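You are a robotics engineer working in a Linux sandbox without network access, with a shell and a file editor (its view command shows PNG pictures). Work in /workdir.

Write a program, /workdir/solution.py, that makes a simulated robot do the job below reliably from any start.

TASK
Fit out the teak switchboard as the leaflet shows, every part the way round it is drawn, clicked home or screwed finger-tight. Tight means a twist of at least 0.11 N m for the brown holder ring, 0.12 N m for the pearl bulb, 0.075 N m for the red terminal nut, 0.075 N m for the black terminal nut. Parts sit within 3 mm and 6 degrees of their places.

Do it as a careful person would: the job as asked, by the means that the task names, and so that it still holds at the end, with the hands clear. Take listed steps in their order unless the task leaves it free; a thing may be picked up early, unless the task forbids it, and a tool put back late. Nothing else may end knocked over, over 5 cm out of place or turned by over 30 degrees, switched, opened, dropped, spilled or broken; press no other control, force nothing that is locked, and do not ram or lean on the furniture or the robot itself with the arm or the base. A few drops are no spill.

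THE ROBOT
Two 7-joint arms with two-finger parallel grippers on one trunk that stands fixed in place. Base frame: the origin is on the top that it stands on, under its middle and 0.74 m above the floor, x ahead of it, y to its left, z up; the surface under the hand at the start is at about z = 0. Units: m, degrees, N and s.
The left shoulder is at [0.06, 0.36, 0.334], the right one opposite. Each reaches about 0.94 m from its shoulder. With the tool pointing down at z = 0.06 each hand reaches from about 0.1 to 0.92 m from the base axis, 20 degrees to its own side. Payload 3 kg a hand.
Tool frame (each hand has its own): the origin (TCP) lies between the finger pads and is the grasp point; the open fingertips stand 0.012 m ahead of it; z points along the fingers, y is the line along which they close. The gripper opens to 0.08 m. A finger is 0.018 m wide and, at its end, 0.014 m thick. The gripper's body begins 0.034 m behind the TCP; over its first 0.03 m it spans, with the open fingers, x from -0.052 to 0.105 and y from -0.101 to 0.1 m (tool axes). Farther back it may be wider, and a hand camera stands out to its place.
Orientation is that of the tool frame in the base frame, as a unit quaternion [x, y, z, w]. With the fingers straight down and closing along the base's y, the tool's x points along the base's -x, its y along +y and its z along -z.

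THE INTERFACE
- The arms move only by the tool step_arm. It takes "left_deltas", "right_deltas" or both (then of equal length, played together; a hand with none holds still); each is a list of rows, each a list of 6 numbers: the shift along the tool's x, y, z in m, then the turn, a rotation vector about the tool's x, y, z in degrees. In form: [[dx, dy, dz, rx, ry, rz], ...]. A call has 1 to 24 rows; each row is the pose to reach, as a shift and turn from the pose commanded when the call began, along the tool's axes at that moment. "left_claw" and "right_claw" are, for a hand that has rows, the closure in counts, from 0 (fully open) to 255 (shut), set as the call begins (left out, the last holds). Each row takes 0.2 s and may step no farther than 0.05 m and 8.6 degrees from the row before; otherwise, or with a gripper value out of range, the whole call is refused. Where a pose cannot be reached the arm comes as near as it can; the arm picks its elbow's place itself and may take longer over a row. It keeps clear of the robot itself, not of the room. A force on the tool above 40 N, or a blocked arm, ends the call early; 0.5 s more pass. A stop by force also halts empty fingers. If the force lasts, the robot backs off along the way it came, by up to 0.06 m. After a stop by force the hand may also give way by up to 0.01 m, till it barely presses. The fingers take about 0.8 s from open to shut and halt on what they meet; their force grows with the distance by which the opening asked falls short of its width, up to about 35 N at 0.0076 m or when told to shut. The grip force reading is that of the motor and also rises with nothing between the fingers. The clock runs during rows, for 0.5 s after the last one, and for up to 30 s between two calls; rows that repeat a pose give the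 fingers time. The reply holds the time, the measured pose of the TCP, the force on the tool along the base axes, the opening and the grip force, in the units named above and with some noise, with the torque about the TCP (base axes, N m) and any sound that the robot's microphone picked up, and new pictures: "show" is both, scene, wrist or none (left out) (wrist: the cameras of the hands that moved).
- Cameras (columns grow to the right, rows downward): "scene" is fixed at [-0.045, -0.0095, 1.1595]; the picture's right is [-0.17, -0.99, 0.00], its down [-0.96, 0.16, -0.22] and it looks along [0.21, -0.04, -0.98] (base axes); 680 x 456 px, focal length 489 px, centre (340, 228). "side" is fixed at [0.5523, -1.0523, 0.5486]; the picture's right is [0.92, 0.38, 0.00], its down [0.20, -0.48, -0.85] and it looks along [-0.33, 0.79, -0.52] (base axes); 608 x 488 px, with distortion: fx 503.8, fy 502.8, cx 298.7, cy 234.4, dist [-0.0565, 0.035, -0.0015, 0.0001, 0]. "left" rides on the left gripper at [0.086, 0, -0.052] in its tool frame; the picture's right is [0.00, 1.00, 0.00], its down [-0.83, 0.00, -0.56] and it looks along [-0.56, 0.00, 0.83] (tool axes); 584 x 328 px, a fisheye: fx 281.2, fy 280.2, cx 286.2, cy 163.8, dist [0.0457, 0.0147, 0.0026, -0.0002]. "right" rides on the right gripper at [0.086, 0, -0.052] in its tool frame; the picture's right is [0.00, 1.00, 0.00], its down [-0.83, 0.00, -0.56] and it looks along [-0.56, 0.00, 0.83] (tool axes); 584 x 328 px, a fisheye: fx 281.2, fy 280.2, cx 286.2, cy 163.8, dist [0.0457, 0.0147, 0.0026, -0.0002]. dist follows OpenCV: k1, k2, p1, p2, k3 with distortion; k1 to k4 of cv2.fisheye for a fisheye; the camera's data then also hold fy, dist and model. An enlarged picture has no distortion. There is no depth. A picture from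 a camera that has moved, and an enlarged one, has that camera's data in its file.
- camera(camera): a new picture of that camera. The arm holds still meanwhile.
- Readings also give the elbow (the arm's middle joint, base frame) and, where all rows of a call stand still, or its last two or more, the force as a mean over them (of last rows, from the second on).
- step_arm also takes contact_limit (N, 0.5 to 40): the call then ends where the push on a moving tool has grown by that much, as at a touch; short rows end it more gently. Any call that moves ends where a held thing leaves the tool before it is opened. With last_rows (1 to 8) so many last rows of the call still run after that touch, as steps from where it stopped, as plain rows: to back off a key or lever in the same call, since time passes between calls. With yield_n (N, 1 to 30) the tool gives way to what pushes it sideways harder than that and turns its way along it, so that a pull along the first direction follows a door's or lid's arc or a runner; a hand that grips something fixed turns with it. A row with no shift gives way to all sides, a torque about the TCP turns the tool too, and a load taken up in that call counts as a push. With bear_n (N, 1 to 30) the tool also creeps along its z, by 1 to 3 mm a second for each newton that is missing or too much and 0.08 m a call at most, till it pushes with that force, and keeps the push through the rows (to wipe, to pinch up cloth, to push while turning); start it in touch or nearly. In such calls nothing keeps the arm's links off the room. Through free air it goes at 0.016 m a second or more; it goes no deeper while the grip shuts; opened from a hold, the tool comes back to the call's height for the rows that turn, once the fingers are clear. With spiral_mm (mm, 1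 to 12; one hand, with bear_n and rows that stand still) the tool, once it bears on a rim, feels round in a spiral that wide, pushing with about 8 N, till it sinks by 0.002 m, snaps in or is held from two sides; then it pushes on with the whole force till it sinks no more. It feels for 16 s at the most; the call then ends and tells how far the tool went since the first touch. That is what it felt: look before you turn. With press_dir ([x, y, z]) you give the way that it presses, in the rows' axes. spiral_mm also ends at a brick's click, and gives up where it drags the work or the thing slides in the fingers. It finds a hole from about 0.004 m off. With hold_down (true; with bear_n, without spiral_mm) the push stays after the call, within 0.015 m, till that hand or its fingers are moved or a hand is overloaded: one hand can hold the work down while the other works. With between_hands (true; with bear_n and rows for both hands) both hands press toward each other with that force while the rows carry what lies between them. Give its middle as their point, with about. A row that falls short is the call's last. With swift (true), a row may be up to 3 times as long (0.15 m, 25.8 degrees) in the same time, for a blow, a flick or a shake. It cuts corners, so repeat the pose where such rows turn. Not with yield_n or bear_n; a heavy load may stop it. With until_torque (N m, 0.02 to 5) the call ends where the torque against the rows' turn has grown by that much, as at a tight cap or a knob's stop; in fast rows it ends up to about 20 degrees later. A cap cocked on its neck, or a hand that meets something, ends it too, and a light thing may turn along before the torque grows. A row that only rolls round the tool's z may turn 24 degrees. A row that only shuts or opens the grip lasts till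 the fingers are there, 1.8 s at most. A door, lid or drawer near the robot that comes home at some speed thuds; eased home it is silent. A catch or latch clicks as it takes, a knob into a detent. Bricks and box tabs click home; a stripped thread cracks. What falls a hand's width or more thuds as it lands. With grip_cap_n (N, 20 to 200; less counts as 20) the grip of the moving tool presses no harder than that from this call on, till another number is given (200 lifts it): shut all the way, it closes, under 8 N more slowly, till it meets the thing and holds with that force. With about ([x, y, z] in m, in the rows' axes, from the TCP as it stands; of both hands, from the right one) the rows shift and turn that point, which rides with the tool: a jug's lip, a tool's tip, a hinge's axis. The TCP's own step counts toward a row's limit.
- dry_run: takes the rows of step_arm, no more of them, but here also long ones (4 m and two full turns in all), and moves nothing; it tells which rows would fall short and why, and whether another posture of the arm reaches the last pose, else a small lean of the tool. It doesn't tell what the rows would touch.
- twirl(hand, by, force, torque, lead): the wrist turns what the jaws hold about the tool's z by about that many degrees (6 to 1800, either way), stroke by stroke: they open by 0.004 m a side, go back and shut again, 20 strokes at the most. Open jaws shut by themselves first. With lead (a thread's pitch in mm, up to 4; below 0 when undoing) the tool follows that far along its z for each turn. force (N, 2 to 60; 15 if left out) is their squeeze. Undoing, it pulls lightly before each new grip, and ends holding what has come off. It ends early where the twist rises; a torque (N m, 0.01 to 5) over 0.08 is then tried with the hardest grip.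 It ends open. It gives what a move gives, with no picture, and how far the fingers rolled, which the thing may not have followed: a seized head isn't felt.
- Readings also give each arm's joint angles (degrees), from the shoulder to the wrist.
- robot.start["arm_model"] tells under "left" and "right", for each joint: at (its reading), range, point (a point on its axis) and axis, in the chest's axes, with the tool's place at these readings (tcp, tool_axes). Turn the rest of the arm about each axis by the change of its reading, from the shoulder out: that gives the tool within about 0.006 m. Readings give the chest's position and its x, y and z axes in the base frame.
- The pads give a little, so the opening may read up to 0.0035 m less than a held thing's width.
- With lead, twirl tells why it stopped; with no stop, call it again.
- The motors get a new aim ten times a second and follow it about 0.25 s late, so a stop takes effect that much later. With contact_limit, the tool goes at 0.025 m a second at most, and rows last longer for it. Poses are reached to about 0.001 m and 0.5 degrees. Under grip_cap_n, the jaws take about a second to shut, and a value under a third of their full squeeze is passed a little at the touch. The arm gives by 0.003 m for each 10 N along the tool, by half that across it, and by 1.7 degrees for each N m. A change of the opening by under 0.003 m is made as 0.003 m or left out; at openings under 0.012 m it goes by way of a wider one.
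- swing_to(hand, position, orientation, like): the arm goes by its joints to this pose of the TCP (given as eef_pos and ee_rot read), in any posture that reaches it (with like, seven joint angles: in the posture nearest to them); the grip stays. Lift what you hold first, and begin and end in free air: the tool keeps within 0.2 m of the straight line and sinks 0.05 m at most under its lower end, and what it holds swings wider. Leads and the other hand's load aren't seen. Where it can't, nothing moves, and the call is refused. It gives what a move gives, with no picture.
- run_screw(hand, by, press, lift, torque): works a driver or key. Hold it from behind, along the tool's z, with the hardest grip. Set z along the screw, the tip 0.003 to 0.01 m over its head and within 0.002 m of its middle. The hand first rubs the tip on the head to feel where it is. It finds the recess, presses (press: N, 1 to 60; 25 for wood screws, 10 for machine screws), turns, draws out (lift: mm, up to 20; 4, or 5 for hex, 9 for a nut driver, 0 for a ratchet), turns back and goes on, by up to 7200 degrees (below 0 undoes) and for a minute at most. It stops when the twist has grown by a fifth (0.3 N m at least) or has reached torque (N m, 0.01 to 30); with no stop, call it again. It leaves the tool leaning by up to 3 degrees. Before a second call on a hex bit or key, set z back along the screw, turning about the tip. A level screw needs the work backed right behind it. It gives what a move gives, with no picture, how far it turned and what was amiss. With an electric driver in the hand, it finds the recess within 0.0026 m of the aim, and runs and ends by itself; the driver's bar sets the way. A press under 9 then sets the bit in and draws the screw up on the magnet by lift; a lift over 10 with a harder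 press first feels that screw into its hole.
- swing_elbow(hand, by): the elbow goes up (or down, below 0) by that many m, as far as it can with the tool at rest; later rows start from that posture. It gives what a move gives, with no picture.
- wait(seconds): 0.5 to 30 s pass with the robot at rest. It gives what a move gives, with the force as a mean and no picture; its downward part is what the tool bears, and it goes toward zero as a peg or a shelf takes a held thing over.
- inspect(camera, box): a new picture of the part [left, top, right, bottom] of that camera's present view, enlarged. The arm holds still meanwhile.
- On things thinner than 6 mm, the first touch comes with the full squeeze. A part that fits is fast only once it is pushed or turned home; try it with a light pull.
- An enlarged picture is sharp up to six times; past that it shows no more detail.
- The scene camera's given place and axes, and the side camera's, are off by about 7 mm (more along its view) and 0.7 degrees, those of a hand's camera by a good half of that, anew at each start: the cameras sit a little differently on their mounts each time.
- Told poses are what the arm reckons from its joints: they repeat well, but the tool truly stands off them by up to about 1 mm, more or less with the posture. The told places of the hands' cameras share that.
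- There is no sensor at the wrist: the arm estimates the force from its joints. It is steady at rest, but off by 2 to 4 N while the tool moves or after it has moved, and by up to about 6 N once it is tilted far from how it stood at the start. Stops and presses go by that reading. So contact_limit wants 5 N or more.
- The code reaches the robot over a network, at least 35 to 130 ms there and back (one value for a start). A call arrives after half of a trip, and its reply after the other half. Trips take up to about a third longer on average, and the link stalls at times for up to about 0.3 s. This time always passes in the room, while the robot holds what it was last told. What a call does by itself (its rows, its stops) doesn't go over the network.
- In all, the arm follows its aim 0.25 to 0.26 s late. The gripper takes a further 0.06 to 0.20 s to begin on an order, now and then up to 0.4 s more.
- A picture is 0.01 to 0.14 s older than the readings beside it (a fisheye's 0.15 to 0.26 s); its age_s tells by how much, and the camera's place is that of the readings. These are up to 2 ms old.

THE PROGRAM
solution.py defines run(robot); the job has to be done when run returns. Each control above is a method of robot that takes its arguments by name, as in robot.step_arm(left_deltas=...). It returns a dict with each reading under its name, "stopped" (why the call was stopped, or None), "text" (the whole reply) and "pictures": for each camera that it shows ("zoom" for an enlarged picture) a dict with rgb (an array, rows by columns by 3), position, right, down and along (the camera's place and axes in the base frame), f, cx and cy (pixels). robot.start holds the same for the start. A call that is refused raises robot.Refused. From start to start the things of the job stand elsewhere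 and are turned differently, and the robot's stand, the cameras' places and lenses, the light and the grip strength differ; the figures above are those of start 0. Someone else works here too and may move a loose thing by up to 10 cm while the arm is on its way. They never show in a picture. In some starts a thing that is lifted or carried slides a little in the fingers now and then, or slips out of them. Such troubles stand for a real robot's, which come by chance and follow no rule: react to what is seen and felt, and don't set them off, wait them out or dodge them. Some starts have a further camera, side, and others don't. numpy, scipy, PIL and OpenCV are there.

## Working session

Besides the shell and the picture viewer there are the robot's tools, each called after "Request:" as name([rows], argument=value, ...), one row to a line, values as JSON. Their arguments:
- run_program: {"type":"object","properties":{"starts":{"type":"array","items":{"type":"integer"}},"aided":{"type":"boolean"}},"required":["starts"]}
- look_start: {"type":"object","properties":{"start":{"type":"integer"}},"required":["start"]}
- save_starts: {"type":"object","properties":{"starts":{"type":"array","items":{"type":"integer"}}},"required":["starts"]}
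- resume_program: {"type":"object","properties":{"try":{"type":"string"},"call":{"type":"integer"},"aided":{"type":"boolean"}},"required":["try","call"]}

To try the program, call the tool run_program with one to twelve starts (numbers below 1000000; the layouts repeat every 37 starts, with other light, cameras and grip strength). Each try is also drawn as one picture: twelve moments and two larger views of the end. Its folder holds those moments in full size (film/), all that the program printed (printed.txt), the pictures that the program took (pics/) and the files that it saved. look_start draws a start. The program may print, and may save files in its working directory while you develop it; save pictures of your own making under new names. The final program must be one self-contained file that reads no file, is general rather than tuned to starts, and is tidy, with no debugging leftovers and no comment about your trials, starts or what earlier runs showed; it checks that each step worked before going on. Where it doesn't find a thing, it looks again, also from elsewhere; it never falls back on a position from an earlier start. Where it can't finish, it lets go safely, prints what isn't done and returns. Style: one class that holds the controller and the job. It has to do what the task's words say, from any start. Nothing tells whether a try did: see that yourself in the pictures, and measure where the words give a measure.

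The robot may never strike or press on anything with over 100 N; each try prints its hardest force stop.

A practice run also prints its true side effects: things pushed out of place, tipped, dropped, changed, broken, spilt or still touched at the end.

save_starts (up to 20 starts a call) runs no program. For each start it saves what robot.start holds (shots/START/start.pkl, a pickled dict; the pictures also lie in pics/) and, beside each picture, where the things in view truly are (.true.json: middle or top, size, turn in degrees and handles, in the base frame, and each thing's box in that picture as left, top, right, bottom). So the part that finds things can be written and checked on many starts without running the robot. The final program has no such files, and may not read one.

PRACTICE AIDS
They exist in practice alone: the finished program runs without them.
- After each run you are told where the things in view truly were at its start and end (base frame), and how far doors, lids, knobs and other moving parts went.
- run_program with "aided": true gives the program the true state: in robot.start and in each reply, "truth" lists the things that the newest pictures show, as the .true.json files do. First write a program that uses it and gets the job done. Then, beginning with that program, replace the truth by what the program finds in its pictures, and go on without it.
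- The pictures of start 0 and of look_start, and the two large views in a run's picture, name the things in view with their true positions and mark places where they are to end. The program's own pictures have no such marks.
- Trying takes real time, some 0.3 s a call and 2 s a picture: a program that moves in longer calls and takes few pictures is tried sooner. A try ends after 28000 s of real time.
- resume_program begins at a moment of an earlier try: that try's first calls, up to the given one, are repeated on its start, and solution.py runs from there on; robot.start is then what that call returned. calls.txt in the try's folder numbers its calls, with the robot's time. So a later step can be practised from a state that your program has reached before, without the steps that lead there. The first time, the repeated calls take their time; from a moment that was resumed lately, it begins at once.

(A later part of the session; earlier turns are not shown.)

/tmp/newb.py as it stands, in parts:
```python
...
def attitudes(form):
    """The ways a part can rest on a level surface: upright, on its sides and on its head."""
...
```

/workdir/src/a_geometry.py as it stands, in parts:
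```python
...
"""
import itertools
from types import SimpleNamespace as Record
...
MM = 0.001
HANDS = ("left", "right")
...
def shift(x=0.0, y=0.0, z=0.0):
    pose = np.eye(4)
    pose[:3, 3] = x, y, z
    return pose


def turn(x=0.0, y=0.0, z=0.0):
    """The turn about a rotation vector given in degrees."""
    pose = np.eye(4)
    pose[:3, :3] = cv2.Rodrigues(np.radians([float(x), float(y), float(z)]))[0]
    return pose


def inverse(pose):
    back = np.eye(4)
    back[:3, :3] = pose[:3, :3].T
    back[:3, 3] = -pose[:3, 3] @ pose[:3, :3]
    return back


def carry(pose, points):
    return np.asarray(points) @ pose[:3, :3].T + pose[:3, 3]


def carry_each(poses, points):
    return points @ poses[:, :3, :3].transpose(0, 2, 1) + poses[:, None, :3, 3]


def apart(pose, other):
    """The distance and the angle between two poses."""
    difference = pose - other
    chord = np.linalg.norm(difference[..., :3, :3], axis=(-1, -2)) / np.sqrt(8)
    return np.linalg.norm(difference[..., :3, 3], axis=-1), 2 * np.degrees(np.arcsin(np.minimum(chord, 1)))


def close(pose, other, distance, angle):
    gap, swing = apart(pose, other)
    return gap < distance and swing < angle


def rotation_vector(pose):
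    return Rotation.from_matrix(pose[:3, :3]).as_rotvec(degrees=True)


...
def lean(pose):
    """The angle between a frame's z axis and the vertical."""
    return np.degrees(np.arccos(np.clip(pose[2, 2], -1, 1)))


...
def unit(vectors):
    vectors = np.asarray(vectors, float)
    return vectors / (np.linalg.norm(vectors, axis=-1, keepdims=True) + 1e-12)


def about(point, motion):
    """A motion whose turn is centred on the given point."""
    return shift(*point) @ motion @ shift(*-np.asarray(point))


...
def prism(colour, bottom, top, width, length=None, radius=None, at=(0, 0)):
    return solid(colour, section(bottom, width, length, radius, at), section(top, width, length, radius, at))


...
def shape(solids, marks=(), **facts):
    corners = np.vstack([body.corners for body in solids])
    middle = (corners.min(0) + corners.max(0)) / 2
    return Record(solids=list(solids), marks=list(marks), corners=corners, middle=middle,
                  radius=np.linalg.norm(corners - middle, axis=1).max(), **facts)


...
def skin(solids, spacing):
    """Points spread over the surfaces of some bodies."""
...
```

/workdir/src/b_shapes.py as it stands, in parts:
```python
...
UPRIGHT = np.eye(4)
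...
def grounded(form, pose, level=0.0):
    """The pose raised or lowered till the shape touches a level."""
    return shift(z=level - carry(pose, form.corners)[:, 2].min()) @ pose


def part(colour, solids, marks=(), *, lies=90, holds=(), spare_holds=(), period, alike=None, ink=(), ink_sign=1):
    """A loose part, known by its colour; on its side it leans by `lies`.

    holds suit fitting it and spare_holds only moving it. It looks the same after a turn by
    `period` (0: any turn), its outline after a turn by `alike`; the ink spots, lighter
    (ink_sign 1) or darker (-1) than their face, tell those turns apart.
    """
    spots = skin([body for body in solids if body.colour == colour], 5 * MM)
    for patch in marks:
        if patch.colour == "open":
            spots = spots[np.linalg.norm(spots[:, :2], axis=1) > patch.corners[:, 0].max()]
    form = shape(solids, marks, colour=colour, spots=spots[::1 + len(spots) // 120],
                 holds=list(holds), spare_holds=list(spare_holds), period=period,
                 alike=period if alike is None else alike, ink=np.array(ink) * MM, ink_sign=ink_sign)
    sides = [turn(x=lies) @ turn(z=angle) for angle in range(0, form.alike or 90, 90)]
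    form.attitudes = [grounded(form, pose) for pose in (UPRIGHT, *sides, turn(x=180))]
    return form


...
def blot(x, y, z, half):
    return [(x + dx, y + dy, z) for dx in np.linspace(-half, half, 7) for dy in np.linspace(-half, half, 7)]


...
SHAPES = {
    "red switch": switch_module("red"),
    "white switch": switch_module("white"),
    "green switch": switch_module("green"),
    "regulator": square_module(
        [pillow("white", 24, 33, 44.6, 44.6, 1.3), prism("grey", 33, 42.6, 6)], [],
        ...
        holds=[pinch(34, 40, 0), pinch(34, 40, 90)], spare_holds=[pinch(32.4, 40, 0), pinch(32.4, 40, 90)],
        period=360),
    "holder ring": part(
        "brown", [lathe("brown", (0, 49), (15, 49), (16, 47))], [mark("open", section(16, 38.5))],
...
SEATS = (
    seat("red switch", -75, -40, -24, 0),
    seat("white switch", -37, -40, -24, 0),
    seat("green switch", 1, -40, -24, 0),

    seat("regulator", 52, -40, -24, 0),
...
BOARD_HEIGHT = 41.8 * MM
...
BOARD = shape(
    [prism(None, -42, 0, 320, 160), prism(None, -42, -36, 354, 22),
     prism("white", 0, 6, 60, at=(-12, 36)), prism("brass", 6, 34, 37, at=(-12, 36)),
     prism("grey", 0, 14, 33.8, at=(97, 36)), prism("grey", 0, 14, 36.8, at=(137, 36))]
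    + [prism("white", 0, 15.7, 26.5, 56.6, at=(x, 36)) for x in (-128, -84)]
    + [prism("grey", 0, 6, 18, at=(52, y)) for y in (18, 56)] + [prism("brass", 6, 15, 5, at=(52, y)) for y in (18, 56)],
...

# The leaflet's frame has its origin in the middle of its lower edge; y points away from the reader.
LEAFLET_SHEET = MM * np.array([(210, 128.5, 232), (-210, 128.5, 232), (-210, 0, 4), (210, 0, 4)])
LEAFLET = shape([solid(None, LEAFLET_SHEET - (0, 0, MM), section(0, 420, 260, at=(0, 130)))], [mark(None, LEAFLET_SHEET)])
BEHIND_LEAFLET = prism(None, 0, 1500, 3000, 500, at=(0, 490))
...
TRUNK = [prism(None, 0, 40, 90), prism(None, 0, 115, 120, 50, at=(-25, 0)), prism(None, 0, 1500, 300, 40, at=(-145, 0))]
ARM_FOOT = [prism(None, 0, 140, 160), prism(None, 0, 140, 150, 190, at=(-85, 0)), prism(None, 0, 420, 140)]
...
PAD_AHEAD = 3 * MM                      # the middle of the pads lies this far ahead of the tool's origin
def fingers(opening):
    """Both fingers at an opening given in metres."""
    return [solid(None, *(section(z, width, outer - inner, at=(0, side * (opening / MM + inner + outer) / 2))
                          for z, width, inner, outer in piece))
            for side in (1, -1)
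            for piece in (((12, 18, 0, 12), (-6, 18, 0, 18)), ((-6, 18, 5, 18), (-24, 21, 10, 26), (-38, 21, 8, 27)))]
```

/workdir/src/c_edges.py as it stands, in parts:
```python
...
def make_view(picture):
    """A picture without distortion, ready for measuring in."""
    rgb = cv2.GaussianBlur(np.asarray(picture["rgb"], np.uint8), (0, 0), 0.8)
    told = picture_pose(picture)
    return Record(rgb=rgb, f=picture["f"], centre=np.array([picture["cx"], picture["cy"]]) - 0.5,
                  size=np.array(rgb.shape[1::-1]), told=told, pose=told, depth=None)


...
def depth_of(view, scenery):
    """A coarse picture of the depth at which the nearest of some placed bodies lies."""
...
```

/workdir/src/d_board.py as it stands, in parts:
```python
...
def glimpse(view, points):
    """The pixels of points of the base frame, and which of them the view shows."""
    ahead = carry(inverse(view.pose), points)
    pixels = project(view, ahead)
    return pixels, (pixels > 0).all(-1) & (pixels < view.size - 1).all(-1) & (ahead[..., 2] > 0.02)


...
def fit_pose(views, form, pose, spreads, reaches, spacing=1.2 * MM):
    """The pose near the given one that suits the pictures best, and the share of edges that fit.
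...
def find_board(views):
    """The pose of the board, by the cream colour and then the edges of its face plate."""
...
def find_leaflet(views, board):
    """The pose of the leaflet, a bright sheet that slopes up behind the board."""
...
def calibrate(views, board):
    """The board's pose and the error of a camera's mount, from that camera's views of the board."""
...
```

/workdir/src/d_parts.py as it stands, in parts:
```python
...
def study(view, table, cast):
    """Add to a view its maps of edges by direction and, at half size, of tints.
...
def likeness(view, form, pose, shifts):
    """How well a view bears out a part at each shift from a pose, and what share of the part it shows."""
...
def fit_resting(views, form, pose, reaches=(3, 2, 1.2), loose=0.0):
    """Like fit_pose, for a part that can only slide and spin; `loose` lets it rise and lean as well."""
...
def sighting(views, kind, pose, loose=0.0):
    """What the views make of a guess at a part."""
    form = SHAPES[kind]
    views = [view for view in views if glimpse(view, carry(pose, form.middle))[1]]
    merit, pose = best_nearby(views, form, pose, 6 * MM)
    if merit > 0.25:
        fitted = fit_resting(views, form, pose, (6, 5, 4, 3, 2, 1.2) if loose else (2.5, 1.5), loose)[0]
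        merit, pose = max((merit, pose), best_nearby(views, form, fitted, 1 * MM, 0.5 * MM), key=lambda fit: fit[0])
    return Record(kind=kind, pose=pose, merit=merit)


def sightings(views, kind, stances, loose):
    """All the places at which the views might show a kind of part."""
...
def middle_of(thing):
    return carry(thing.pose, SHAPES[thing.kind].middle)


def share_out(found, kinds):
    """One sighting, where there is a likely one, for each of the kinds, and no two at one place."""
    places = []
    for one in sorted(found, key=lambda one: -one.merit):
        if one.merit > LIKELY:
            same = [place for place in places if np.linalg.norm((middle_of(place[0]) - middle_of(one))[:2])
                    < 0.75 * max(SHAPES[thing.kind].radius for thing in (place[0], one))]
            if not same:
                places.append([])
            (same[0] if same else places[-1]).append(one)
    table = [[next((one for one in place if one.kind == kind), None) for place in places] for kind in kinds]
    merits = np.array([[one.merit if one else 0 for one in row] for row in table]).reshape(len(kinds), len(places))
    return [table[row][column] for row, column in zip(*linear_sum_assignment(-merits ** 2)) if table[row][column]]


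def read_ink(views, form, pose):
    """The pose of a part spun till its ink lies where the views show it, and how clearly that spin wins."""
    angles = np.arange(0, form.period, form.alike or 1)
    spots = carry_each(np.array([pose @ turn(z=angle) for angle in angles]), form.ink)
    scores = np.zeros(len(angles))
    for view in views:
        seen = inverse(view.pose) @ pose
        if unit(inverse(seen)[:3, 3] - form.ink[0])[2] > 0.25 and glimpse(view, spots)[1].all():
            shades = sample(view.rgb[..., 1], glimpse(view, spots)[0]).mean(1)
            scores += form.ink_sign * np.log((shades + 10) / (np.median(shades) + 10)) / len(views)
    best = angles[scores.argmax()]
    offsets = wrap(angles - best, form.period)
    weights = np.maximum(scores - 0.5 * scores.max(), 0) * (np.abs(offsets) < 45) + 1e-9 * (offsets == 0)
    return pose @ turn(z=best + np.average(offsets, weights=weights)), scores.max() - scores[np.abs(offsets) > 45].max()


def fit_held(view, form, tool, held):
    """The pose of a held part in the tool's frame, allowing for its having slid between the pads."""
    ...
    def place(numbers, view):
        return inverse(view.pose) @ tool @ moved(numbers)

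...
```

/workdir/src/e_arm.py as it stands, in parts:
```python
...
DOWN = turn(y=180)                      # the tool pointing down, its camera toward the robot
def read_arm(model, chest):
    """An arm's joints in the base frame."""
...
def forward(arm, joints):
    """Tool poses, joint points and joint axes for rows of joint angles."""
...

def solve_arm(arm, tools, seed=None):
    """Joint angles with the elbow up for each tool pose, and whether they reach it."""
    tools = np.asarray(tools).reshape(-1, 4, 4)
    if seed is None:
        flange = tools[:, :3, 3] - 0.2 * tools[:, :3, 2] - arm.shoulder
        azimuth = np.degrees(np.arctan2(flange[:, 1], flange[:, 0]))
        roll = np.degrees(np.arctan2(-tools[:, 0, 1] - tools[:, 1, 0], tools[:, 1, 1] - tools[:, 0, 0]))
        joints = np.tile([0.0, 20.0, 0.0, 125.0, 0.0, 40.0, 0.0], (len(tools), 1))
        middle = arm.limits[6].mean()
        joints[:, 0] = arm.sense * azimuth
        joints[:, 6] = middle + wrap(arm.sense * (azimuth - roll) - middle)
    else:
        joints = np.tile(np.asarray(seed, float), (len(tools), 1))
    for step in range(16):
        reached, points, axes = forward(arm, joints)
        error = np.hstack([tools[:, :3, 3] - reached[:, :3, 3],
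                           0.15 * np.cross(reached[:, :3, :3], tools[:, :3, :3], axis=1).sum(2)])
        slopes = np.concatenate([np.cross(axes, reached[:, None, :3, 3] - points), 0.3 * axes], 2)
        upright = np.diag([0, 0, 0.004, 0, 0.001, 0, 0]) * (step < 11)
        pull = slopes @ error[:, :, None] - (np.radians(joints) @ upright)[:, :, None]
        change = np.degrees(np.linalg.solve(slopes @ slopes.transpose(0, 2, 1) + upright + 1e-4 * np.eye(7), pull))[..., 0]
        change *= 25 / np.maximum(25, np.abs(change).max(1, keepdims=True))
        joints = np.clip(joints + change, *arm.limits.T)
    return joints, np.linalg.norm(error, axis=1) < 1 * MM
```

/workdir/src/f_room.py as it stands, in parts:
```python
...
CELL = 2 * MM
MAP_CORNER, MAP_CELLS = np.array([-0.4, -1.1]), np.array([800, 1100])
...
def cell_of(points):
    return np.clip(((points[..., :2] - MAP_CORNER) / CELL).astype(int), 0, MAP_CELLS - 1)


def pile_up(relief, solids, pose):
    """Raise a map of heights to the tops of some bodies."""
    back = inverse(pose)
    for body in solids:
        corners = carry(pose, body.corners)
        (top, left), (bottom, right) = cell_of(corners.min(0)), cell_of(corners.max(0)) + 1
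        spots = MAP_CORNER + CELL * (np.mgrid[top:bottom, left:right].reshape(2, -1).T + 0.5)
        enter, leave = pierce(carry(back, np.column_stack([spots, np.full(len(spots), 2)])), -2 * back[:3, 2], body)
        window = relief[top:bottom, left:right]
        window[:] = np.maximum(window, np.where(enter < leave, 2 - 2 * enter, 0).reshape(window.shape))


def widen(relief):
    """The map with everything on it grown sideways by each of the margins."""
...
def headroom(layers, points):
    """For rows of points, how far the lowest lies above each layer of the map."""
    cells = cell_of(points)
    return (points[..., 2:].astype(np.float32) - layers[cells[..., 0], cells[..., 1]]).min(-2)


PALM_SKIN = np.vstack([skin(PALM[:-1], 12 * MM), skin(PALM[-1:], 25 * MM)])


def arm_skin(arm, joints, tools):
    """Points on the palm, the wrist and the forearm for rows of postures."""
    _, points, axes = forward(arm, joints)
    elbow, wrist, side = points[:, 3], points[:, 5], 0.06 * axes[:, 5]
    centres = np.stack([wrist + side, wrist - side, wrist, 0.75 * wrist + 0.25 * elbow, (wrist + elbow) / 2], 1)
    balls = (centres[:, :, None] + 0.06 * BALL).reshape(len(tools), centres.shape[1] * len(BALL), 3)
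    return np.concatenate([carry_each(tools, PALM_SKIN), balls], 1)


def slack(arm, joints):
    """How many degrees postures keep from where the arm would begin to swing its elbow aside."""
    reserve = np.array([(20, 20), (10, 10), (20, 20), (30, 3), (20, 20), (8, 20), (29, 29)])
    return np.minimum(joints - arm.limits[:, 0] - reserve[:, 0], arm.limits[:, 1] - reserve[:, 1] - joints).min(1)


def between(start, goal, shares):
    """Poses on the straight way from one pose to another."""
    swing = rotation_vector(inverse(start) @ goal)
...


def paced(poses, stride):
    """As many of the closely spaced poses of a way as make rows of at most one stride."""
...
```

```bash
cd /workdir; python - <<'E'
import re
def sub(f,a,b):
    s=open(f).read(); assert s.count(a)==1,(f,a,s.count(a)); open(f,'w').write(s.replace(a,b))
f='src/b_shapes.py'
sub(f,'''def part(colour, solids, marks=(), *, lies=90, holds=(), spare_holds=(), period, alike=None, ink=(), ink_sign=1):
    """A loose part, known by its colour; on its side it leans by `lies`.
''','''def part(colour, solids, marks=(), *, stands=0, lies=90, holds=(), spare_holds=(),
         period, alike=None, ink=(), ink_sign=1):
    """A loose part, known by its colour; it leans by `stands` on its foot and by `lies` on its side.
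''')
sub(f,'''for pose in (UPRIGHT, *sides, turn(x=180))]
''','''for pose in (turn(x=stands), *sides, turn(x=180))]
    form.leanings = [grounded(form, turn(x=angle) @ side) for side in sides for angle in (-55, -30, 40)]
''')
sub(f,'''        period=360),
''','''        stands=12.8, period=360, ink=[spot for x in (-11.3, 0, 11.3) for spot in blot(x, 7.7, 44.4, 2)], ink_sign=-1),
''')
sub(f,'''# The leaflet's frame''','''TABLE = prism(None, -60, -42, 1160, 800, at=(0, 20))

# The leaflet's frame''')
f='src/d_parts.py'
sub(f,"form.period, form.alike or 1)","form.period, min(form.alike, 90) or 1)")
sub(f,'''    """One sighting, where there is a likely one, for each of the kinds, and no two at one place."""''','''    """A likely sighting, or None, for each of the kinds, and no two at one place."""''')
sub(f,'''    return [table[row][column] for row, column in zip(*linear_sum_assignment(-merits ** 2)) if table[row][column]]
''','''    columns = dict(zip(*linear_sum_assignment(-merits ** 2)))
    return [table[row][columns[row]] if row in columns else None for row in range(len(kinds))]


def lowest(thing):
    return carry(thing.pose, SHAPES[thing.kind].corners)[:, 2].min()


def turned_over(thing, change):
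    """The pose in which a thing would rest where it is after a turn about its own axes."""
    form = SHAPES[thing.kind]
    centre = form.spots.mean(0)
    pose = thing.pose @ about(centre * (0, 0, 1), change)
    if thing.loose:
        return pose
    up = max((attitude[2, :3] for attitude in form.attitudes), key=lambda up: up @ pose[2, :3])
    axis = np.cross(up, pose[2, :3])
    righting = turn(*unit(axis) * np.degrees(np.arcsin(min(np.linalg.norm(axis), 1))))
    return grounded(form, pose @ about(centre, righting), lowest(thing))
''')
sub(f,"    return Record(kind=kind, pose=pose, merit=merit)","""    shadowy = form.colour == "black"            # shadows pass for black things, so these have to fit better
    return Record(kind=kind, pose=pose, loose=loose, merit=merit ** (1.7 if shadowy else 1))""")
f='src/e_arm.py'
s=open(f).read()
a=s.index('    if seed is None:'); b=s.index('    for step in range(16)')
body=s[a:b].split('\n')[1:8]
s=s[:a]+'\n'.join(l[4:] for l in body)+'\n'+s[b:]
s=s.replace('def solve_arm(arm, tools, seed=None):','def solve_arm(arm, tools):').replace("    tools = np.asarray(tools).reshape(-1, 4, 4)\n","")
open(f,'w').write(s)
f='src/f_room.py'
sub(f,'''def pile_up(relief, solids, pose):
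    """Raise a map of heights to the tops of some bodies."""''','''def pile_up(relief, solids, pose, grow=0.0):
    """Raise a map of heights to the tops of some bodies, grown all round by a length."""''')
sub(f,"cell_of(corners.min(0)), cell_of(corners.max(0)) + 1","cell_of(corners.min(0) - grow), cell_of(corners.max(0) + grow) + 1")
sub(f,"-2 * back[:3, 2], body)","-2 * back[:3, 2], body, grow)")
sub(f,'''def arm_skin(''','''def finger_skin(tools, openings):
    """Points on the fingers for rows of tool poses and openings."""
    spread = np.sign(FINGER_SKIN) * (0, 0.5, 0) * (np.reshape(openings, (-1, 1, 1)) - MM)
    return carry_each(tools, FINGER_SKIN + spread)


def arm_skin(''')
sub(f,'''25 * MM)])
''','''25 * MM)])
FINGER_SKIN = skin(fingers(MM), 5 * MM)
''')
open(f,'a').write('''

def route(room, hand, start, goal, opening, cargo, floor):
    """Rows that take a hand up, over everything and down to a pose; cargo holds points on what it carries."""
    arm = room.arms[hand]
    open_air = arm.shoulder * (1, 0.6, 0) + (0.42, 0, 0)
    for margin, detour, rise in itertools.product((3, 2, 1, 0), (0, 0.12), np.arange(0, 0.34, 0.03)):
        level = max(floor, min(start[2, 3], goal[2, 3])) + rise
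        first, last = (shift(z=max(0, level - pose[2, 3])) @ pose for pose in (start, goal))
        ends = np.array([shift(*detour * unit((open_air - pose[:3, 3])[:2])) @ pose for pose in (first, last)])
        swing = forward(arm, np.linspace(*solve_arm(arm, ends)[0], 40))[0]
        swing[:, 2, 3] = np.linspace(*ends[:, 2, 3], len(swing))
        shares = np.linspace(0, 1, 6)
        way = np.vstack([between(first, ends[0], shares), swing[1:-1], between(ends[1], last, shares)])
        joints, reached = solve_arm(arm, way)
        points = np.concatenate([arm_skin(arm, joints, way), finger_skin(way, opening), carry_each(way, cargo)], 1)
        if reached[len(shares):].all() and headroom(room.layers, points)[:, margin].min() > 0.025:
            return paced(np.array([start, first]), 0.035) + paced(way, 0.044) + paced(np.array([last, goal]), 0.025)
    raise RuntimeError(f"the {hand} hand has no free way")
''')
E
cat > src/g_plans.py <<'E'
# ---------------------------------------------------------------- choosing how to hold a part

HOVER = 0.09                            # the hand looks at a part from this far above its grasp
PICK_GAP, SEAT_GAP = 5.5 * MM, 3.5 * MM  # room between each open finger and the part
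FINGER_CORNERS = np.vstack([body.corners for body in fingers(0.02)])


def effort(room, hand, tools, openings, roll_weight):
    """How awkward each pose of a hand is, by the room about it and the arm's posture; infinite if it can't be."""
    arm = room.arms[hand]
    joints, reached = solve_arm(arm, np.vstack([tools, shift(z=HOVER) @ tools]))
    spare = np.where(reached, slack(arm, joints), -1).reshape(2, -1).min(0)
    joints = joints[:len(tools)]
    tips = headroom(room.layers, finger_skin(tools, openings)) < 1.2 * MM
    body = headroom(room.layers, arm_skin(arm, joints, tools)) < MM * np.array([4, 4, 7, 10])
    cost = (tips @ (0, 1.5, 0.4, 0.1) + body @ (0, 0, 1.5, 0.5) + np.maximum(12 - spare, 0) / 8
            + roll_weight * np.abs(joints[:, 6] - arm.limits[6].mean()) / 400
            + np.linalg.norm(tools[:, :2, 3] - arm.shoulder[:2], axis=1) ** 2
            + 2 * (1 + tools[:, 2, 2]) + 4 * np.abs(tools[:, 2, 1]))
    for snag in room.snags[hand]:
        gap, swing = apart(tools, snag)
        cost += 6 * (gap < 0.025) * np.maximum(1 - swing / 50, 0)
    return np.where((spare < 0) | tips[:, 0] | body[:, 1], np.inf, cost)


def efforts(room, ways, poses, gap, roll_weight=1):
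    """The cost of each way to hold a part (rows) with the effort of doing so at each of its poses (columns)."""
    tools = np.array(poses)[None] @ np.reshape([way.grasp for way in ways], (-1, 1, 4, 4))
    openings = np.array([[way.width + 2 * gap] * len(poses) for way in ways])
    costs = np.full(tools.shape[:2], np.inf)
    for hand in {way.hand for way in ways}:
        hopeful = (np.array([[way.hand == hand] for way in ways]) & (tools[..., 2, 2] < -0.4) & (np.abs(tools[..., 2, 1]) < 0.6)
                   & (np.linalg.norm(tools[..., :2, 3] - room.arms[hand].shoulder[:2], axis=-1) < 0.92))
        if hopeful.any():
            cases, back = np.unique(np.column_stack([tools[hopeful].reshape(-1, 16), openings[hopeful]]).round(6),
                                    axis=0, return_inverse=True)
            costs[hopeful] = np.concatenate([effort(room, hand, some[:, :16].reshape(-1, 4, 4), some[:, 16], roll_weight)
                                             for some in np.array_split(cases, 1 + len(cases) // 100)])[back.ravel()]
    return costs + np.reshape([way.cost for way in ways], (-1, 1))


def amended(record, **changes):
    return Record(**{**vars(record), **changes})


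def ways_to_hold(form, holds, tilts=(0,)):
    """For some holds and either hand: the tool's pose in the part's frame, and the part's width there."""
    ways = []
    for (rank, hold), tilt in itertools.product(enumerate(holds), tilts):
        for across in range(0, 360, 15) if hold.across is None else (hold.across, hold.across + 180):
            grasp = shift(z=hold.height) @ turn(z=across - 90) @ turn(y=180 + tilt) @ shift(z=-PAD_AHEAD)
            if ((form.corners - grasp[:3, 3]) @ grasp[:3, 2]).min() > -30 * MM:
                ways += [Record(hand=hand, grasp=grasp, width=hold.width, cost=0.2 * rank, goal=None) for hand in HANDS]
    return ways


def possible(ways, costs):
    """The ways that can be, with their new costs, the cheapest first."""
    return [amended(ways[row], cost=costs[row]) for row in np.argsort(costs) if np.isfinite(costs[row])]


def ways_to_fit(room, seat):
    """The ways to hold a part that take it to its seat; each one's goal is the part's pose on the board."""
    form = SHAPES[seat.kind]
    ways = ways_to_hold(form, form.holds)
    goals = np.array([seat.pose @ turn(z=angle) for angle in range(0, 360, form.period or 15)])
    costs = efforts(room, ways, shift(z=1.5 * MM) @ room.board @ goals, SEAT_GAP, 60 if seat.thread else 1)
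    return possible([amended(way, goal=goals[row.argmin()]) for way, row in zip(ways, costs)], costs.min(1))


def dip(tool, level=0.0):
    """How far a hand has to rise for its fingers to clear a level."""
    return max(0.0, level + 2 * MM - carry(tool, FINGER_CORNERS)[:, 2].min())


def ways_to_lift(room, thing):
    """The ways to take a thing from where it is, from any side."""
    form, ways, level = SHAPES[thing.kind], [], lowest(thing)
    for way in ways_to_hold(form, form.spare_holds[:1] + form.holds + form.spare_holds[1:], range(-180, 180, 9)):
        tool = thing.pose @ way.grasp
        if tool[2, 2] < -0.4 and dip(tool, level) < 8 * MM:
            ways.append(amended(way, grasp=inverse(thing.pose) @ shift(z=dip(tool, level)) @ tool))
    return possible(ways, efforts(room, ways, [thing.pose], PICK_GAP)[:, 0])


def ways_to_leave(form, ways, stance):
    """Those of the ways that can leave a part in a stance; a squat part may tip the last bit by itself.

    Their grasps become the tool's pose over the spot, and their goals the part's.
    """
    squat = form.middle[2] < 0.01
    for way in ways:
        for tip in (0, -9, 9, -18, 18) if squat else (0,):
            goal = grounded(form, stance @ way.grasp @ turn(y=tip) @ inverse(way.grasp))
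            fall = dip(goal @ way.grasp)
            tool = shift(z=fall) @ goal @ way.grasp
            if tool[2, 2] < -0.4 and fall <= 3 * MM * squat and carry(tool, PALM_SKIN)[:, 2].min() > 5 * MM:
                yield amended(way, grasp=tool, goal=shift(z=fall) @ goal, taken=way,
                              cost=way.cost + abs(tip) / 9 + 3 * (1 + tool[2, 2]))
                break


def free_spots(room):
    """Places on the table with room about them, the best first."""
    clear = CELL * cv2.distanceTransform(np.uint8(room.layers[..., 0] <= 0), cv2.DIST_L2, 3)
    grid = carry(room.board, np.mgrid[-0.48:0.48:0.015, -0.28:0.2:0.015, -BOARD_HEIGHT:0].reshape(3, -1).T)
    widths = clear[tuple(cell_of(grid).T)]
    reaches = np.array([np.linalg.norm((grid - arm.shoulder)[:, :2], axis=1) for arm in room.arms.values()])
    spots = []
    for index in np.argsort(0.1 * np.abs(reaches - 0.48).min(0) - np.minimum(widths, 0.08)):
        if widths[index] > 0.04 and all(np.linalg.norm(grid[index] - spot) > 0.06 for spot in spots):
            spots.append(grid[index])
    return spots


def plan_move(room, thing, ways, rests):
    """The best of some ways to move a thing to where it is easier to fit, and its pose there; or None.

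    It is stood on its foot if that can be done, else laid on a side or left the way up that it is.
    """
    form, fits, plans = SHAPES[thing.kind], ways_to_fit(room, thing.seat), []
    spots = [*rests, *free_spots(room)]
    for stance in form.attitudes:
        leaves = sorted(itertools.islice(ways_to_leave(form, ways, stance), 150), key=lambda way: way.cost)
        leaves = list({(way.hand, round(way.grasp[2, 0], 1)): way for way in reversed(leaves)}.values())
        for rank, spot in enumerate(spots if leaves else []):
            places = np.array([shift(*spot) @ turn(z=angle) for angle in range(0, 360, 30)])
            costs = efforts(room, leaves, places, PICK_GAP) + 0.1 * rank - 4 * (rank < len(rests))
            if np.isfinite(costs.min()):
                onward = efforts(room, fits, places @ stance, PICK_GAP).min(0, initial=100)
                row, column = np.unravel_index((costs + onward).argmin(), costs.shape)
                plans.append(Record(cost=costs[row, column] + onward[column], way=leaves[row].taken,
                                    pose=places[column] @ leaves[row].goal))
            if sum(plan.cost < 100 for plan in plans) > 5:
                break
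        if plans:
            return min(plans, key=lambda plan: plan.cost)
    return None
E
cat > src/h_robot.py <<'E'
# ---------------------------------------------------------------- the controller and the job

MOUNT = shift(0.086, 0, -0.052) @ turn(y=-34.25) @ turn(z=90)   # a hand's camera in its tool frame
SIGHT = turn(y=-26)[:3, 2]              # the middle of what that camera sees past the fingers
# Where a hand looks over the table from: its bearing and distance from its shoulder, and its tilt.
LOOKOUTS = ((-65, 0.33, 26), (-42, 0.47, 12), (-8, 0.47, 12), (0, 0.33, 26), (30, 0.47, 12), (65, 0.33, 26))
LOOKOUT_HEIGHT = 0.38
WIDE_OPEN = 0.0805
ATTEMPTS = 10                           # for each part


def placed(things):
    return [(SHAPES[thing.kind].solids, thing.pose) for thing in things if thing.pose is not None]


def withdrawn(tool, distance):
    """The tool drawn back as steeply as it can be without its fingers sweeping what is between them."""
    return shift(*distance * unit((0, 0, 1) - tool[2, 1] * tool[:3, 1])) @ tool


class Fitter:
    """Drives the robot through the leaflet's steps. A step that goes wrong raises RuntimeError."""

    def __init__(self, robot):
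        self.robot = robot
        self.readings = robot.start
        self.arms = {hand: read_arm(robot.start["arm_model"][hand], robot.start["chest position"]) for hand in HANDS}
        self.fixtures = [(TRUNK, UPRIGHT)] + [(ARM_FOOT, shift(*arm.shoulder[:2])) for arm in self.arms.values()]
        self.relief = np.zeros(MAP_CELLS, np.float32)
        for solids, pose in self.fixtures:
            pile_up(self.relief, solids, pose, 5 * MM if solids is TRUNK else 20 * MM)
        self.board = None
        # For each camera: the error of its mount, the colour it gives to grey and where it sees the board.
        self.eyes = {hand: Record(error=np.eye(4), grey=np.ones(3), board=None) for hand in HANDS}
        # A thing that is `tumbled` may be any way up; one that is `loose` may lean on something.
        unknown = Record(pose=None, lost=True, fitted=False, tumbled=False, loose=0.0, seat=None)
        self.parts = [amended(unknown, kind=seat.kind, seat=seat, tumbled=seat.kind == "tester") for seat in SEATS]
        self.round_rest = amended(unknown, kind="round rest")
        self.things = [*self.parts, self.round_rest, amended(unknown, kind="square rest")]
        self.mirages = []                               # sightings that a close look did not bear out
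        self.snags = {hand: [] for hand in HANDS}       # poses of a hand that did not work out
        self.hand = HANDS[0]                            # the hand at work; the other one is parked
        self.bound_for = None                           # the grasp or set-down that it is making for
        self.load = None

    # ------------------------------------------------------------ moving

    def call(self, control, **arguments):
        try:
            reply = getattr(self.robot, control)(**arguments)
        except self.robot.Refused as refusal:
            raise RuntimeError(f"{control} was refused: {refusal}") from None
        if "left_eef_pos" in reply:
            self.readings = reply
        return reply

    @property
    def tool(self):
        pose = shift(*self.readings[self.hand + "_eef_pos"])
        pose[:3, :3] = Rotation.from_quat(self.readings[self.hand + "_ee_rot"]).as_matrix()
        return pose

    @property
    def opening(self):
        return self.readings[self.hand + "_grip_width"]

    def others(self, thing):
        return [other for other in self.things if other is not thing]

    def room(self, without=None):
        """What the planning has to know of the surroundings."""
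        relief = self.relief.copy()
        for solids, pose in placed(self.others(without)):
            pile_up(relief, solids, pose)
        return Record(layers=widen(relief), arms=self.arms, snags=self.snags, board=self.board)

    def step(self, poses, opening=None, **options):
        """One call that takes the hand through some poses."""
        changes = [inverse(self.tool) @ pose for pose in poses]
        options[self.hand + "_deltas"] = [[*change[:3, 3].tolist(), *rotation_vector(change).tolist()] for change in changes]
        if opening is not None:
            options[self.hand + "_claw"] = int(np.clip(round(255 * (1 - opening / WIDE_OPEN)), 0, 255))
        return self.call("step_arm", **options)

    def follow(self, poses, goal, **options):
        """Go through some poses and come to rest at a goal. Only a touch that was asked for may end that early."""
        poses = [*poses, goal, goal]
        for first in range(0, len(poses), 24):
            piece = poses[first:first + 24]
            stopped = self.step(piece, **options)["stopped"]
            self.check_load()
            if stopped and "contact_limit" in options:
                return
            if stopped or not close(self.tool, piece[-1], 0.012, 3):
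                raise RuntimeError(f"the {self.hand} hand did not get through: {stopped or 'it fell short'}")

    def slide(self, goal, stride=0.02, **options):
        self.follow(paced(np.array([self.tool, goal]), stride), goal, **options)

    def feel(self, goal):
        """Go gently toward a pose till something is touched; returns the distance that is left."""
        self.slide(goal, 3.5 * MM, contact_limit=7)
        return apart(self.tool, goal)[0]

    def travel(self, goal, floor=0.0, opening=None):
        cargo = np.zeros((0, 3))
        if self.load:
            cargo = carry(inverse(self.load.grasp), skin(SHAPES[self.load.thing.kind].solids, 0.012))
        rows = route(self.room(), self.hand, self.tool, goal, max(self.opening, opening or 0), cargo, floor)
        self.follow(rows, goal, opening=opening)

    def lookout(self, bearing, distance, tilt):
        shoulder = self.arms[self.hand].shoulder
        return (shift(*shoulder[:2], LOOKOUT_HEIGHT) @ turn(z=np.sign(shoulder[1]) * bearing)
                @ shift(distance) @ turn(y=tilt) @ DOWN)

    def park(self):
        home = self.lookout(*LOOKOUTS[-1])
        if not close(self.tool, home, 0.02, 5):
            self.travel(home, LOOKOUT_HEIGHT if self.board is None else 0.2)

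    def use(self, hand):
        if hand != self.hand:
            self.park()
            self.hand = hand

    def set_grip(self, opening):
        self.step([self.tool], opening)

    def check_load(self):
        if self.load and self.opening < 0.005:
            thing, self.load = self.load.thing, None
            thing.lost = thing.tumbled = True
            self.bound_for = None
            raise RuntimeError(f"the {thing.kind} slipped out of the fingers")

    def let_go(self, pose, gap):
        """Open the fingers and leave the load at a pose."""
        load, self.load = self.load, None
        load.thing.pose, load.thing.loose = pose, 0.0
        self.set_grip(load.width + 2 * gap)

    # ------------------------------------------------------------ looking

    def look(self, point, radius):
        """An enlarged picture, by the working hand's camera, of what lies about a point."""
        lens = self.robot.start["pictures"][self.hand]
        size = np.array(lens["rgb"].shape[1::-1])
        ray = carry(inverse(self.tool @ MOUNT), point)
        middle = np.clip((lens["cx"], lens["cy"]) + lens["f"] * unit(ray[:2]) * np.arccos(unit(ray)[2]), 40, size - 40)
        half = np.minimum(lens["f"] * np.arctan(radius / np.linalg.norm(ray)), np.minimum(middle, size - middle))
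        box = [int(edge) for edge in (*middle - half, *middle + half)]
        view = make_view(self.call("inspect", camera=self.hand, box=box)["pictures"]["zoom"])
        view.eye, view.fingers = self.eyes[self.hand], [(fingers(self.opening), self.tool)]
        view.pose = view.told @ view.eye.error
        return view

    def cargo(self):
        return [(SHAPES[self.load.thing.kind].solids, self.tool @ inverse(self.load.grasp))] if self.load else []

    def sweep(self, swerve):
        """Pictures of the whole table by both hands; swerve turns their lookouts aside."""
        views = []
        for hand in (self.hand, *set(HANDS) - {self.hand}):
            self.use(hand)
            for bearing, distance, tilt in LOOKOUTS:
                self.travel(self.lookout(bearing + swerve, distance, tilt), LOOKOUT_HEIGHT, WIDE_OPEN)
                views.append(self.look(carry(self.tool, MOUNT[:3, 3] + SIGHT), 0.6))
        return views

    def circle_board(self, swerve):
        """Pictures of the board by the working hand, from all the sides that it can get to."""
        arm, middle, views = self.arms[self.hand], self.board[:3, 3], []
        bearing = np.degrees(np.arctan2(*(middle - arm.shoulder)[1::-1]))
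        for roll, tilt in ((50, 15), (-20, 26), (-90, 5), (-160, 0)):
            ways = [Record(hand=self.hand, width=WIDE_OPEN, cost=(abs(rolled) + abs(tilted)) / 10,
                           grasp=turn(z=bearing - arm.sense * (roll + rolled + swerve)) @ turn(y=tilt + tilted)
                           @ DOWN @ shift(*-(MOUNT[:3, 3] + 0.27 * SIGHT)))
                    for rolled in range(-30, 31, 15) for tilted in range(-30, 31, 10)]
            for way in possible(ways, efforts(self.room(), ways, [shift(*middle)], 0)[:, 0])[:1]:
                self.travel(shift(*middle) @ way.grasp, 0.2)
                views.append(self.look(middle, 0.15))
        return views

    def get_bearings(self, swerve):
        """Find the board and the leaflet, learn how the cameras sit, and find the parts."""
        for self.hand in sorted(HANDS, key=lambda hand: -self.readings[hand + "_eef_pos"][2]):
            self.park()
        views = self.sweep(swerve)
        board, support = find_board(views)
        if support < 0.35:
            raise RuntimeError("the board is not to be seen")
        leaflet, _ = find_leaflet(views, board)
        self.board = board
        pile_up(self.relief, [*LEAFLET.solids, BEHIND_LEAFLET], leaflet, 3 * MM)
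        for hand in HANDS:
            self.use(hand)
            eye, nearer = self.eyes[hand], self.circle_board(swerve)
            views += nearer
            eye.board, eye.error, support = calibrate(
                [view for view in views if view.eye is eye and glimpse(view, board[:3, 3])[1]], board)
            if support < 0.6 or not nearer:
                raise RuntimeError(f"the {hand} camera does not show the board clearly")
        self.board = between(*(eye.board for eye in self.eyes.values()), [0.5])[0]
        for view in views:
            view.pose = view.told @ view.eye.error
        leaflet, _ = find_leaflet(views, self.board)
        for fixture in ((BOARD.solids, self.board), (LEAFLET.solids, leaflet)):
            self.fixtures.append(fixture)
            pile_up(self.relief, *fixture)
        for eye in self.eyes.values():
            grey = np.median(np.vstack([self.see_table(view) for view in views if view.eye is eye]), 0)
            eye.grey = grey / grey.mean()
        self.take_stock(views, thorough=True)

    def see_table(self, view):
        """Mark where a view shows the table; returns the colours there."""
        view.depth = depth_of(view, self.fixtures + view.fingers + self.cargo())
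        view.table = depth_of(view, [([TABLE], self.board)]) < view.depth
        return cv2.resize(view.rgb, view.table.shape[::-1], interpolation=cv2.INTER_AREA)[view.table]

    def take_stock(self, views, thorough):
        """Check the loose things that some views should show, and look in them for those that are lost."""
        for view in views:
            self.see_table(view)
            study(view, view.table, view.eye.grey)
        for thing in self.things:
            if thing.pose is not None and not thing.fitted:
                clear = [amended(view, depth=np.minimum(view.depth, depth_of(view, placed(self.others(thing)))))
                         for view in views if glimpse(view, middle_of(thing))[1]]
                if any(likeness(view, SHAPES[thing.kind], thing.pose, np.zeros((1, 3)))[1] > 0.9 for view in clear):
                    thing.lost = sighting(clear, thing.kind, thing.pose).merit < 0.35 or (thing.lost and thorough)
        lost = [thing for thing in self.things if thing.lost]
        for thing, one in zip(lost, self.hunt(views, lost, thorough)):
            if one:
                thing.pose, thing.loose, thing.lost = one.pose, one.loose, False
                thing.tumbled |= lean(one.pose) > 20

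    def hunt(self, views, lost, thorough):
        """A sighting, or None, for each lost thing: standing, else lying, else leaning, else on the board."""
        found, chosen = [], [None] * len(lost)
        for stage, enough in enumerate((1, 1, 0.7, 0.55)[:4 if thorough else 2]):
            settled = [one and (one.merit > enough or not thing.tumbled) for thing, one in zip(lost, chosen)]
            kinds = {thing.kind for thing, sure in zip(lost, settled) if not sure and (thing.seat or stage == 0)}
            known = [thing for thing in self.things if not thing.lost] + list(itertools.compress(chosen, settled))
            for view in views if kinds else []:
                ground = view.table if stage < 3 else depth_of(view, [(BOARD.solids, self.board)]) < FAR
                view.unexplained = cv2.resize(np.float32(ground & (depth_of(view, placed(known)) == FAR)), tuple(view.size // 2))
            for kind in sorted(kinds):
                form = SHAPES[kind]
                raised = [shift(z=BOARD_HEIGHT) @ stance for stance in form.attitudes + form.leanings]
                stances = (form.attitudes[:1], form.attitudes[1:], form.leanings, raised)[stage]
                for one in sightings(views, kind, stances, 10 * (stage > 1)):
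                    one.merit *= self.credit(one, known) * (1 if thorough else 0.85) * (0.9 if one.loose else 1)
                    found.append(one)
            chosen = share_out(found, [thing.kind for thing in lost])
        return chosen

    def credit(self, one, known):
        """How far to believe a sighting: not at all inside something else, and less where one has misled."""
        middle = middle_of(one)
        for solids, pose in self.fixtures + placed(thing for thing in known if "rest" not in thing.kind):
            if any((body.planes @ inverse(pose) @ (*middle, 1)).max() < 3 * MM for body in solids):
                return 0.0
        return 0.7 ** sum(mirage.kind == one.kind and np.linalg.norm(middle_of(mirage) - middle) < 0.01
                          and mirage.pose[:3, 2] @ one.pose[:3, 2] > 0.9 for mirage in self.mirages)

    def search(self, thing):
        """Look for a lost thing all over the table and the board, each time from other places."""
        for swerve in (0, 12, -10):
            self.take_stock(self.sweep(swerve) + self.circle_board(swerve), thorough=True)
            if not thing.lost:
                return
        raise LookupError(f"the {thing.kind} is nowhere to be seen")

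    def look_at(self, thing):
        view = self.look(middle_of(thing), SHAPES[thing.kind].radius + 0.02)
        view.depth = depth_of(view, self.fixtures + view.fingers + placed(self.others(thing)))
        return view

    def measure(self, thing, views, changes=()):
        """Measure where a thing rests; changes are turns of it that might suit the views better."""
        form = SHAPES[thing.kind]
        fits = [fit_resting(views, form, pose, (5, 4, 3, 2, 1.2, 1), thing.loose)
                for pose in (thing.pose, *(turned_over(thing, change) for change in changes))]
        pose, support = max(fits, key=lambda fit: fit[1] + 0.04 * (fit is fits[0]))
        if support < 0.42:
            self.mirages.append(amended(thing))
            thing.lost = True
            raise RuntimeError(f"the {thing.kind} is not where it seemed to be")
        thing.pose = pose

    def examine(self, thing):
        """From above a thing, see that it is still there and which way up and round it is. Returns the view."""
        form, expected = SHAPES[thing.kind], middle_of(thing)
        self.take_stock([self.look(expected, 0.18)], thorough=False)
        if np.linalg.norm(middle_of(thing) - expected) > 0.015:
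            raise RuntimeError(f"the {thing.kind} has moved")
        changes = [turn(y=flip) @ turn(z=spin) for flip in (0, 180) for spin in range(0, form.alike or 90, 90)]
        for again in (False, True):
            if again:
                self.travel(shift(z=0.02) @ self.tool @ shift(x=-0.04))
            view = self.look_at(thing)
            self.measure(thing, [view], changes[1:] if thing.tumbled else ())
            thing.lost = False
            if not len(form.ink):
                return view
            pose, clearness = read_ink([view], form, thing.pose)
            if clearness > 0.06 and (form.alike or lean(pose) < 20):
                thing.pose = turned_over(thing, inverse(thing.pose) @ pose)
                self.measure(thing, [view])
            if clearness > 0.06 or lean(pose) > 20:
                return view
        if thing.tumbled:
            thing.pose = turned_over(thing, turn(y=180))
        raise RuntimeError(f"the face of the {thing.kind} is not to be seen")

    def see_load(self):
        """See how the load sits in the fingers. Returns the view."""
        load, form = self.load, SHAPES[self.load.thing.kind]
        view = self.look(carry(self.tool @ inverse(load.grasp), form.middle / 2), form.radius + 0.04)
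        view.depth = depth_of(view, self.fixtures + view.fingers + placed(self.things))
        held, support = fit_held(view, form, self.tool, inverse(load.grasp))
        if support > 0.5:
            load.grasp = inverse(held)
        return view

    # ------------------------------------------------------------ handling

    def choose(self, thing):
        """The best way to take a thing: to fit it if that can be done from where it is, else to move it."""
        room = self.room(without=thing)
        fits = ways_to_fit(room, thing.seat)
        ways = possible(fits, efforts(room, fits, [thing.pose], PICK_GAP)[:, 0])
        if ways and ways[0].cost < fits[0].cost + 7:
            return min(ways, key=lambda way: way.cost + (apart(self.tool, thing.pose @ way.grasp)[1] / 400
                                                         if way.hand == self.hand else 0.5))
        plan = plan_move(room, thing, ways_to_lift(room, thing), self.rests_for(thing))
        return plan.way if plan else ways[0] if ways else None

    def rests_for(self, thing):
        rest = self.round_rest
        return [rest.pose[:3, 3]] if thing.kind == "bulb" and not rest.lost else []

    def next_to_take(self, part):
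        """The part and a way to take it or, if it is hemmed in, the same for a neighbour."""
        neighbours = [other for other in self.parts if not other.fitted and not other.lost]
        for thing in sorted(neighbours, key=lambda other: np.linalg.norm(middle_of(other) - middle_of(part)))[:4]:
            way = self.choose(thing)
            if way:
                return thing, way
        part.lost = True
        raise RuntimeError(f"neither hand can get at the {part.kind}")

    def pick(self, thing, way):
        """Take a thing, measuring it on the way down."""
        self.use(way.hand)
        self.bound_for = thing.pose @ way.grasp
        self.travel(shift(z=HOVER) @ self.bound_for, opening=way.width + 2 * PICK_GAP)
        view = self.examine(thing)
        way = self.choose(thing)
        if not way:
            raise RuntimeError(f"the {thing.kind} is hemmed in")
        self.use(way.hand)
        self.bound_for = thing.pose @ way.grasp
        top = carry(thing.pose, SHAPES[thing.kind].corners)[:, 2].max()
        self.travel(withdrawn(self.bound_for, dip(self.bound_for, top + 0.014)), opening=way.width + 2 * PICK_GAP)
        self.measure(thing, [self.look_at(thing)] + [view] * bool(thing.loose))
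        grasp = thing.pose @ way.grasp
        self.slide(withdrawn(grasp, dip(grasp, top + 0.004)))
        if self.feel(grasp) > 2.5 * MM:
            raise RuntimeError(f"the fingers met something on their way to the {thing.kind}")
        self.set_grip(0)
        if not -4.5 * MM < self.opening - way.width < 2 * MM:
            self.set_grip(max(self.opening, way.width) + 2 * PICK_GAP)
            raise RuntimeError(f"the fingers missed the {thing.kind}")
        self.load, thing.pose = amended(way, thing=thing), None
        self.slide(withdrawn(grasp, 0.035), 0.012)
        self.bound_for = None

    def set_down(self):
        """Leave the load on a free spot of the table."""
        load, thing = self.load, self.load.thing
        plan = plan_move(self.room(), thing, [load], self.rests_for(thing))
        if not plan:
            raise RuntimeError(f"there is nowhere to leave the {thing.kind}")
        self.bound_for = plan.pose @ load.grasp
        self.travel(shift(z=HOVER) @ self.bound_for)
        self.take_stock([self.look(plan.pose[:3, 3], 0.18)], thorough=False)
        if not np.isfinite(efforts(self.room(), [load], [plan.pose], PICK_GAP).min()):
            raise RuntimeError("the spot is not free any more")
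        self.see_load()
        goal = plan.pose @ load.grasp
        goal = shift(z=dip(goal, -MM) - 0.5 * MM) @ goal
        self.slide(shift(z=0.03) @ goal)
        if self.feel(goal) > 4 * MM:
            raise RuntimeError(f"the {thing.kind} met something on its way down")
        self.let_go(grounded(SHAPES[thing.kind], plan.pose), PICK_GAP)
        thing.pose = turned_over(thing, UPRIGHT)
        self.slide(withdrawn(self.tool, 0.05), 0.012)
        self.bound_for = None

    def aim(self):
        """Bring the load just over its seat, by a picture of both. Returns the part's pose when it is home."""
        load, seat, board = self.load, self.load.thing.seat, self.eyes[self.hand].board
        self.bound_for = board @ load.goal @ load.grasp
        self.travel(shift(z=seat.depth + 0.014) @ self.bound_for)
        view = self.see_load()
        view.depth = depth_of(view, view.fingers + self.cargo() + placed(self.things))
        seen, support = fit_pose([view], BOARD, board, (1, 1, 0, 0, 0, 0), (2, 1.5, 1))
        home = (seen if support > 0.5 else board) @ load.goal
        self.feel(shift(z=seat.depth + 0.002) @ home @ load.grasp)
        return home

    def press(self, force, spiral):
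        """Bear down, feeling round for the way in; tells whether a click was heard."""
        reply = self.step([self.tool] * 3, bear_n=force, spiral_mm=spiral, press_dir=(-self.tool[2, :3]).tolist())
        self.check_load()
        return any("heard" in line and ("snap" in line or "click" in line) for line in reply["text"].splitlines())

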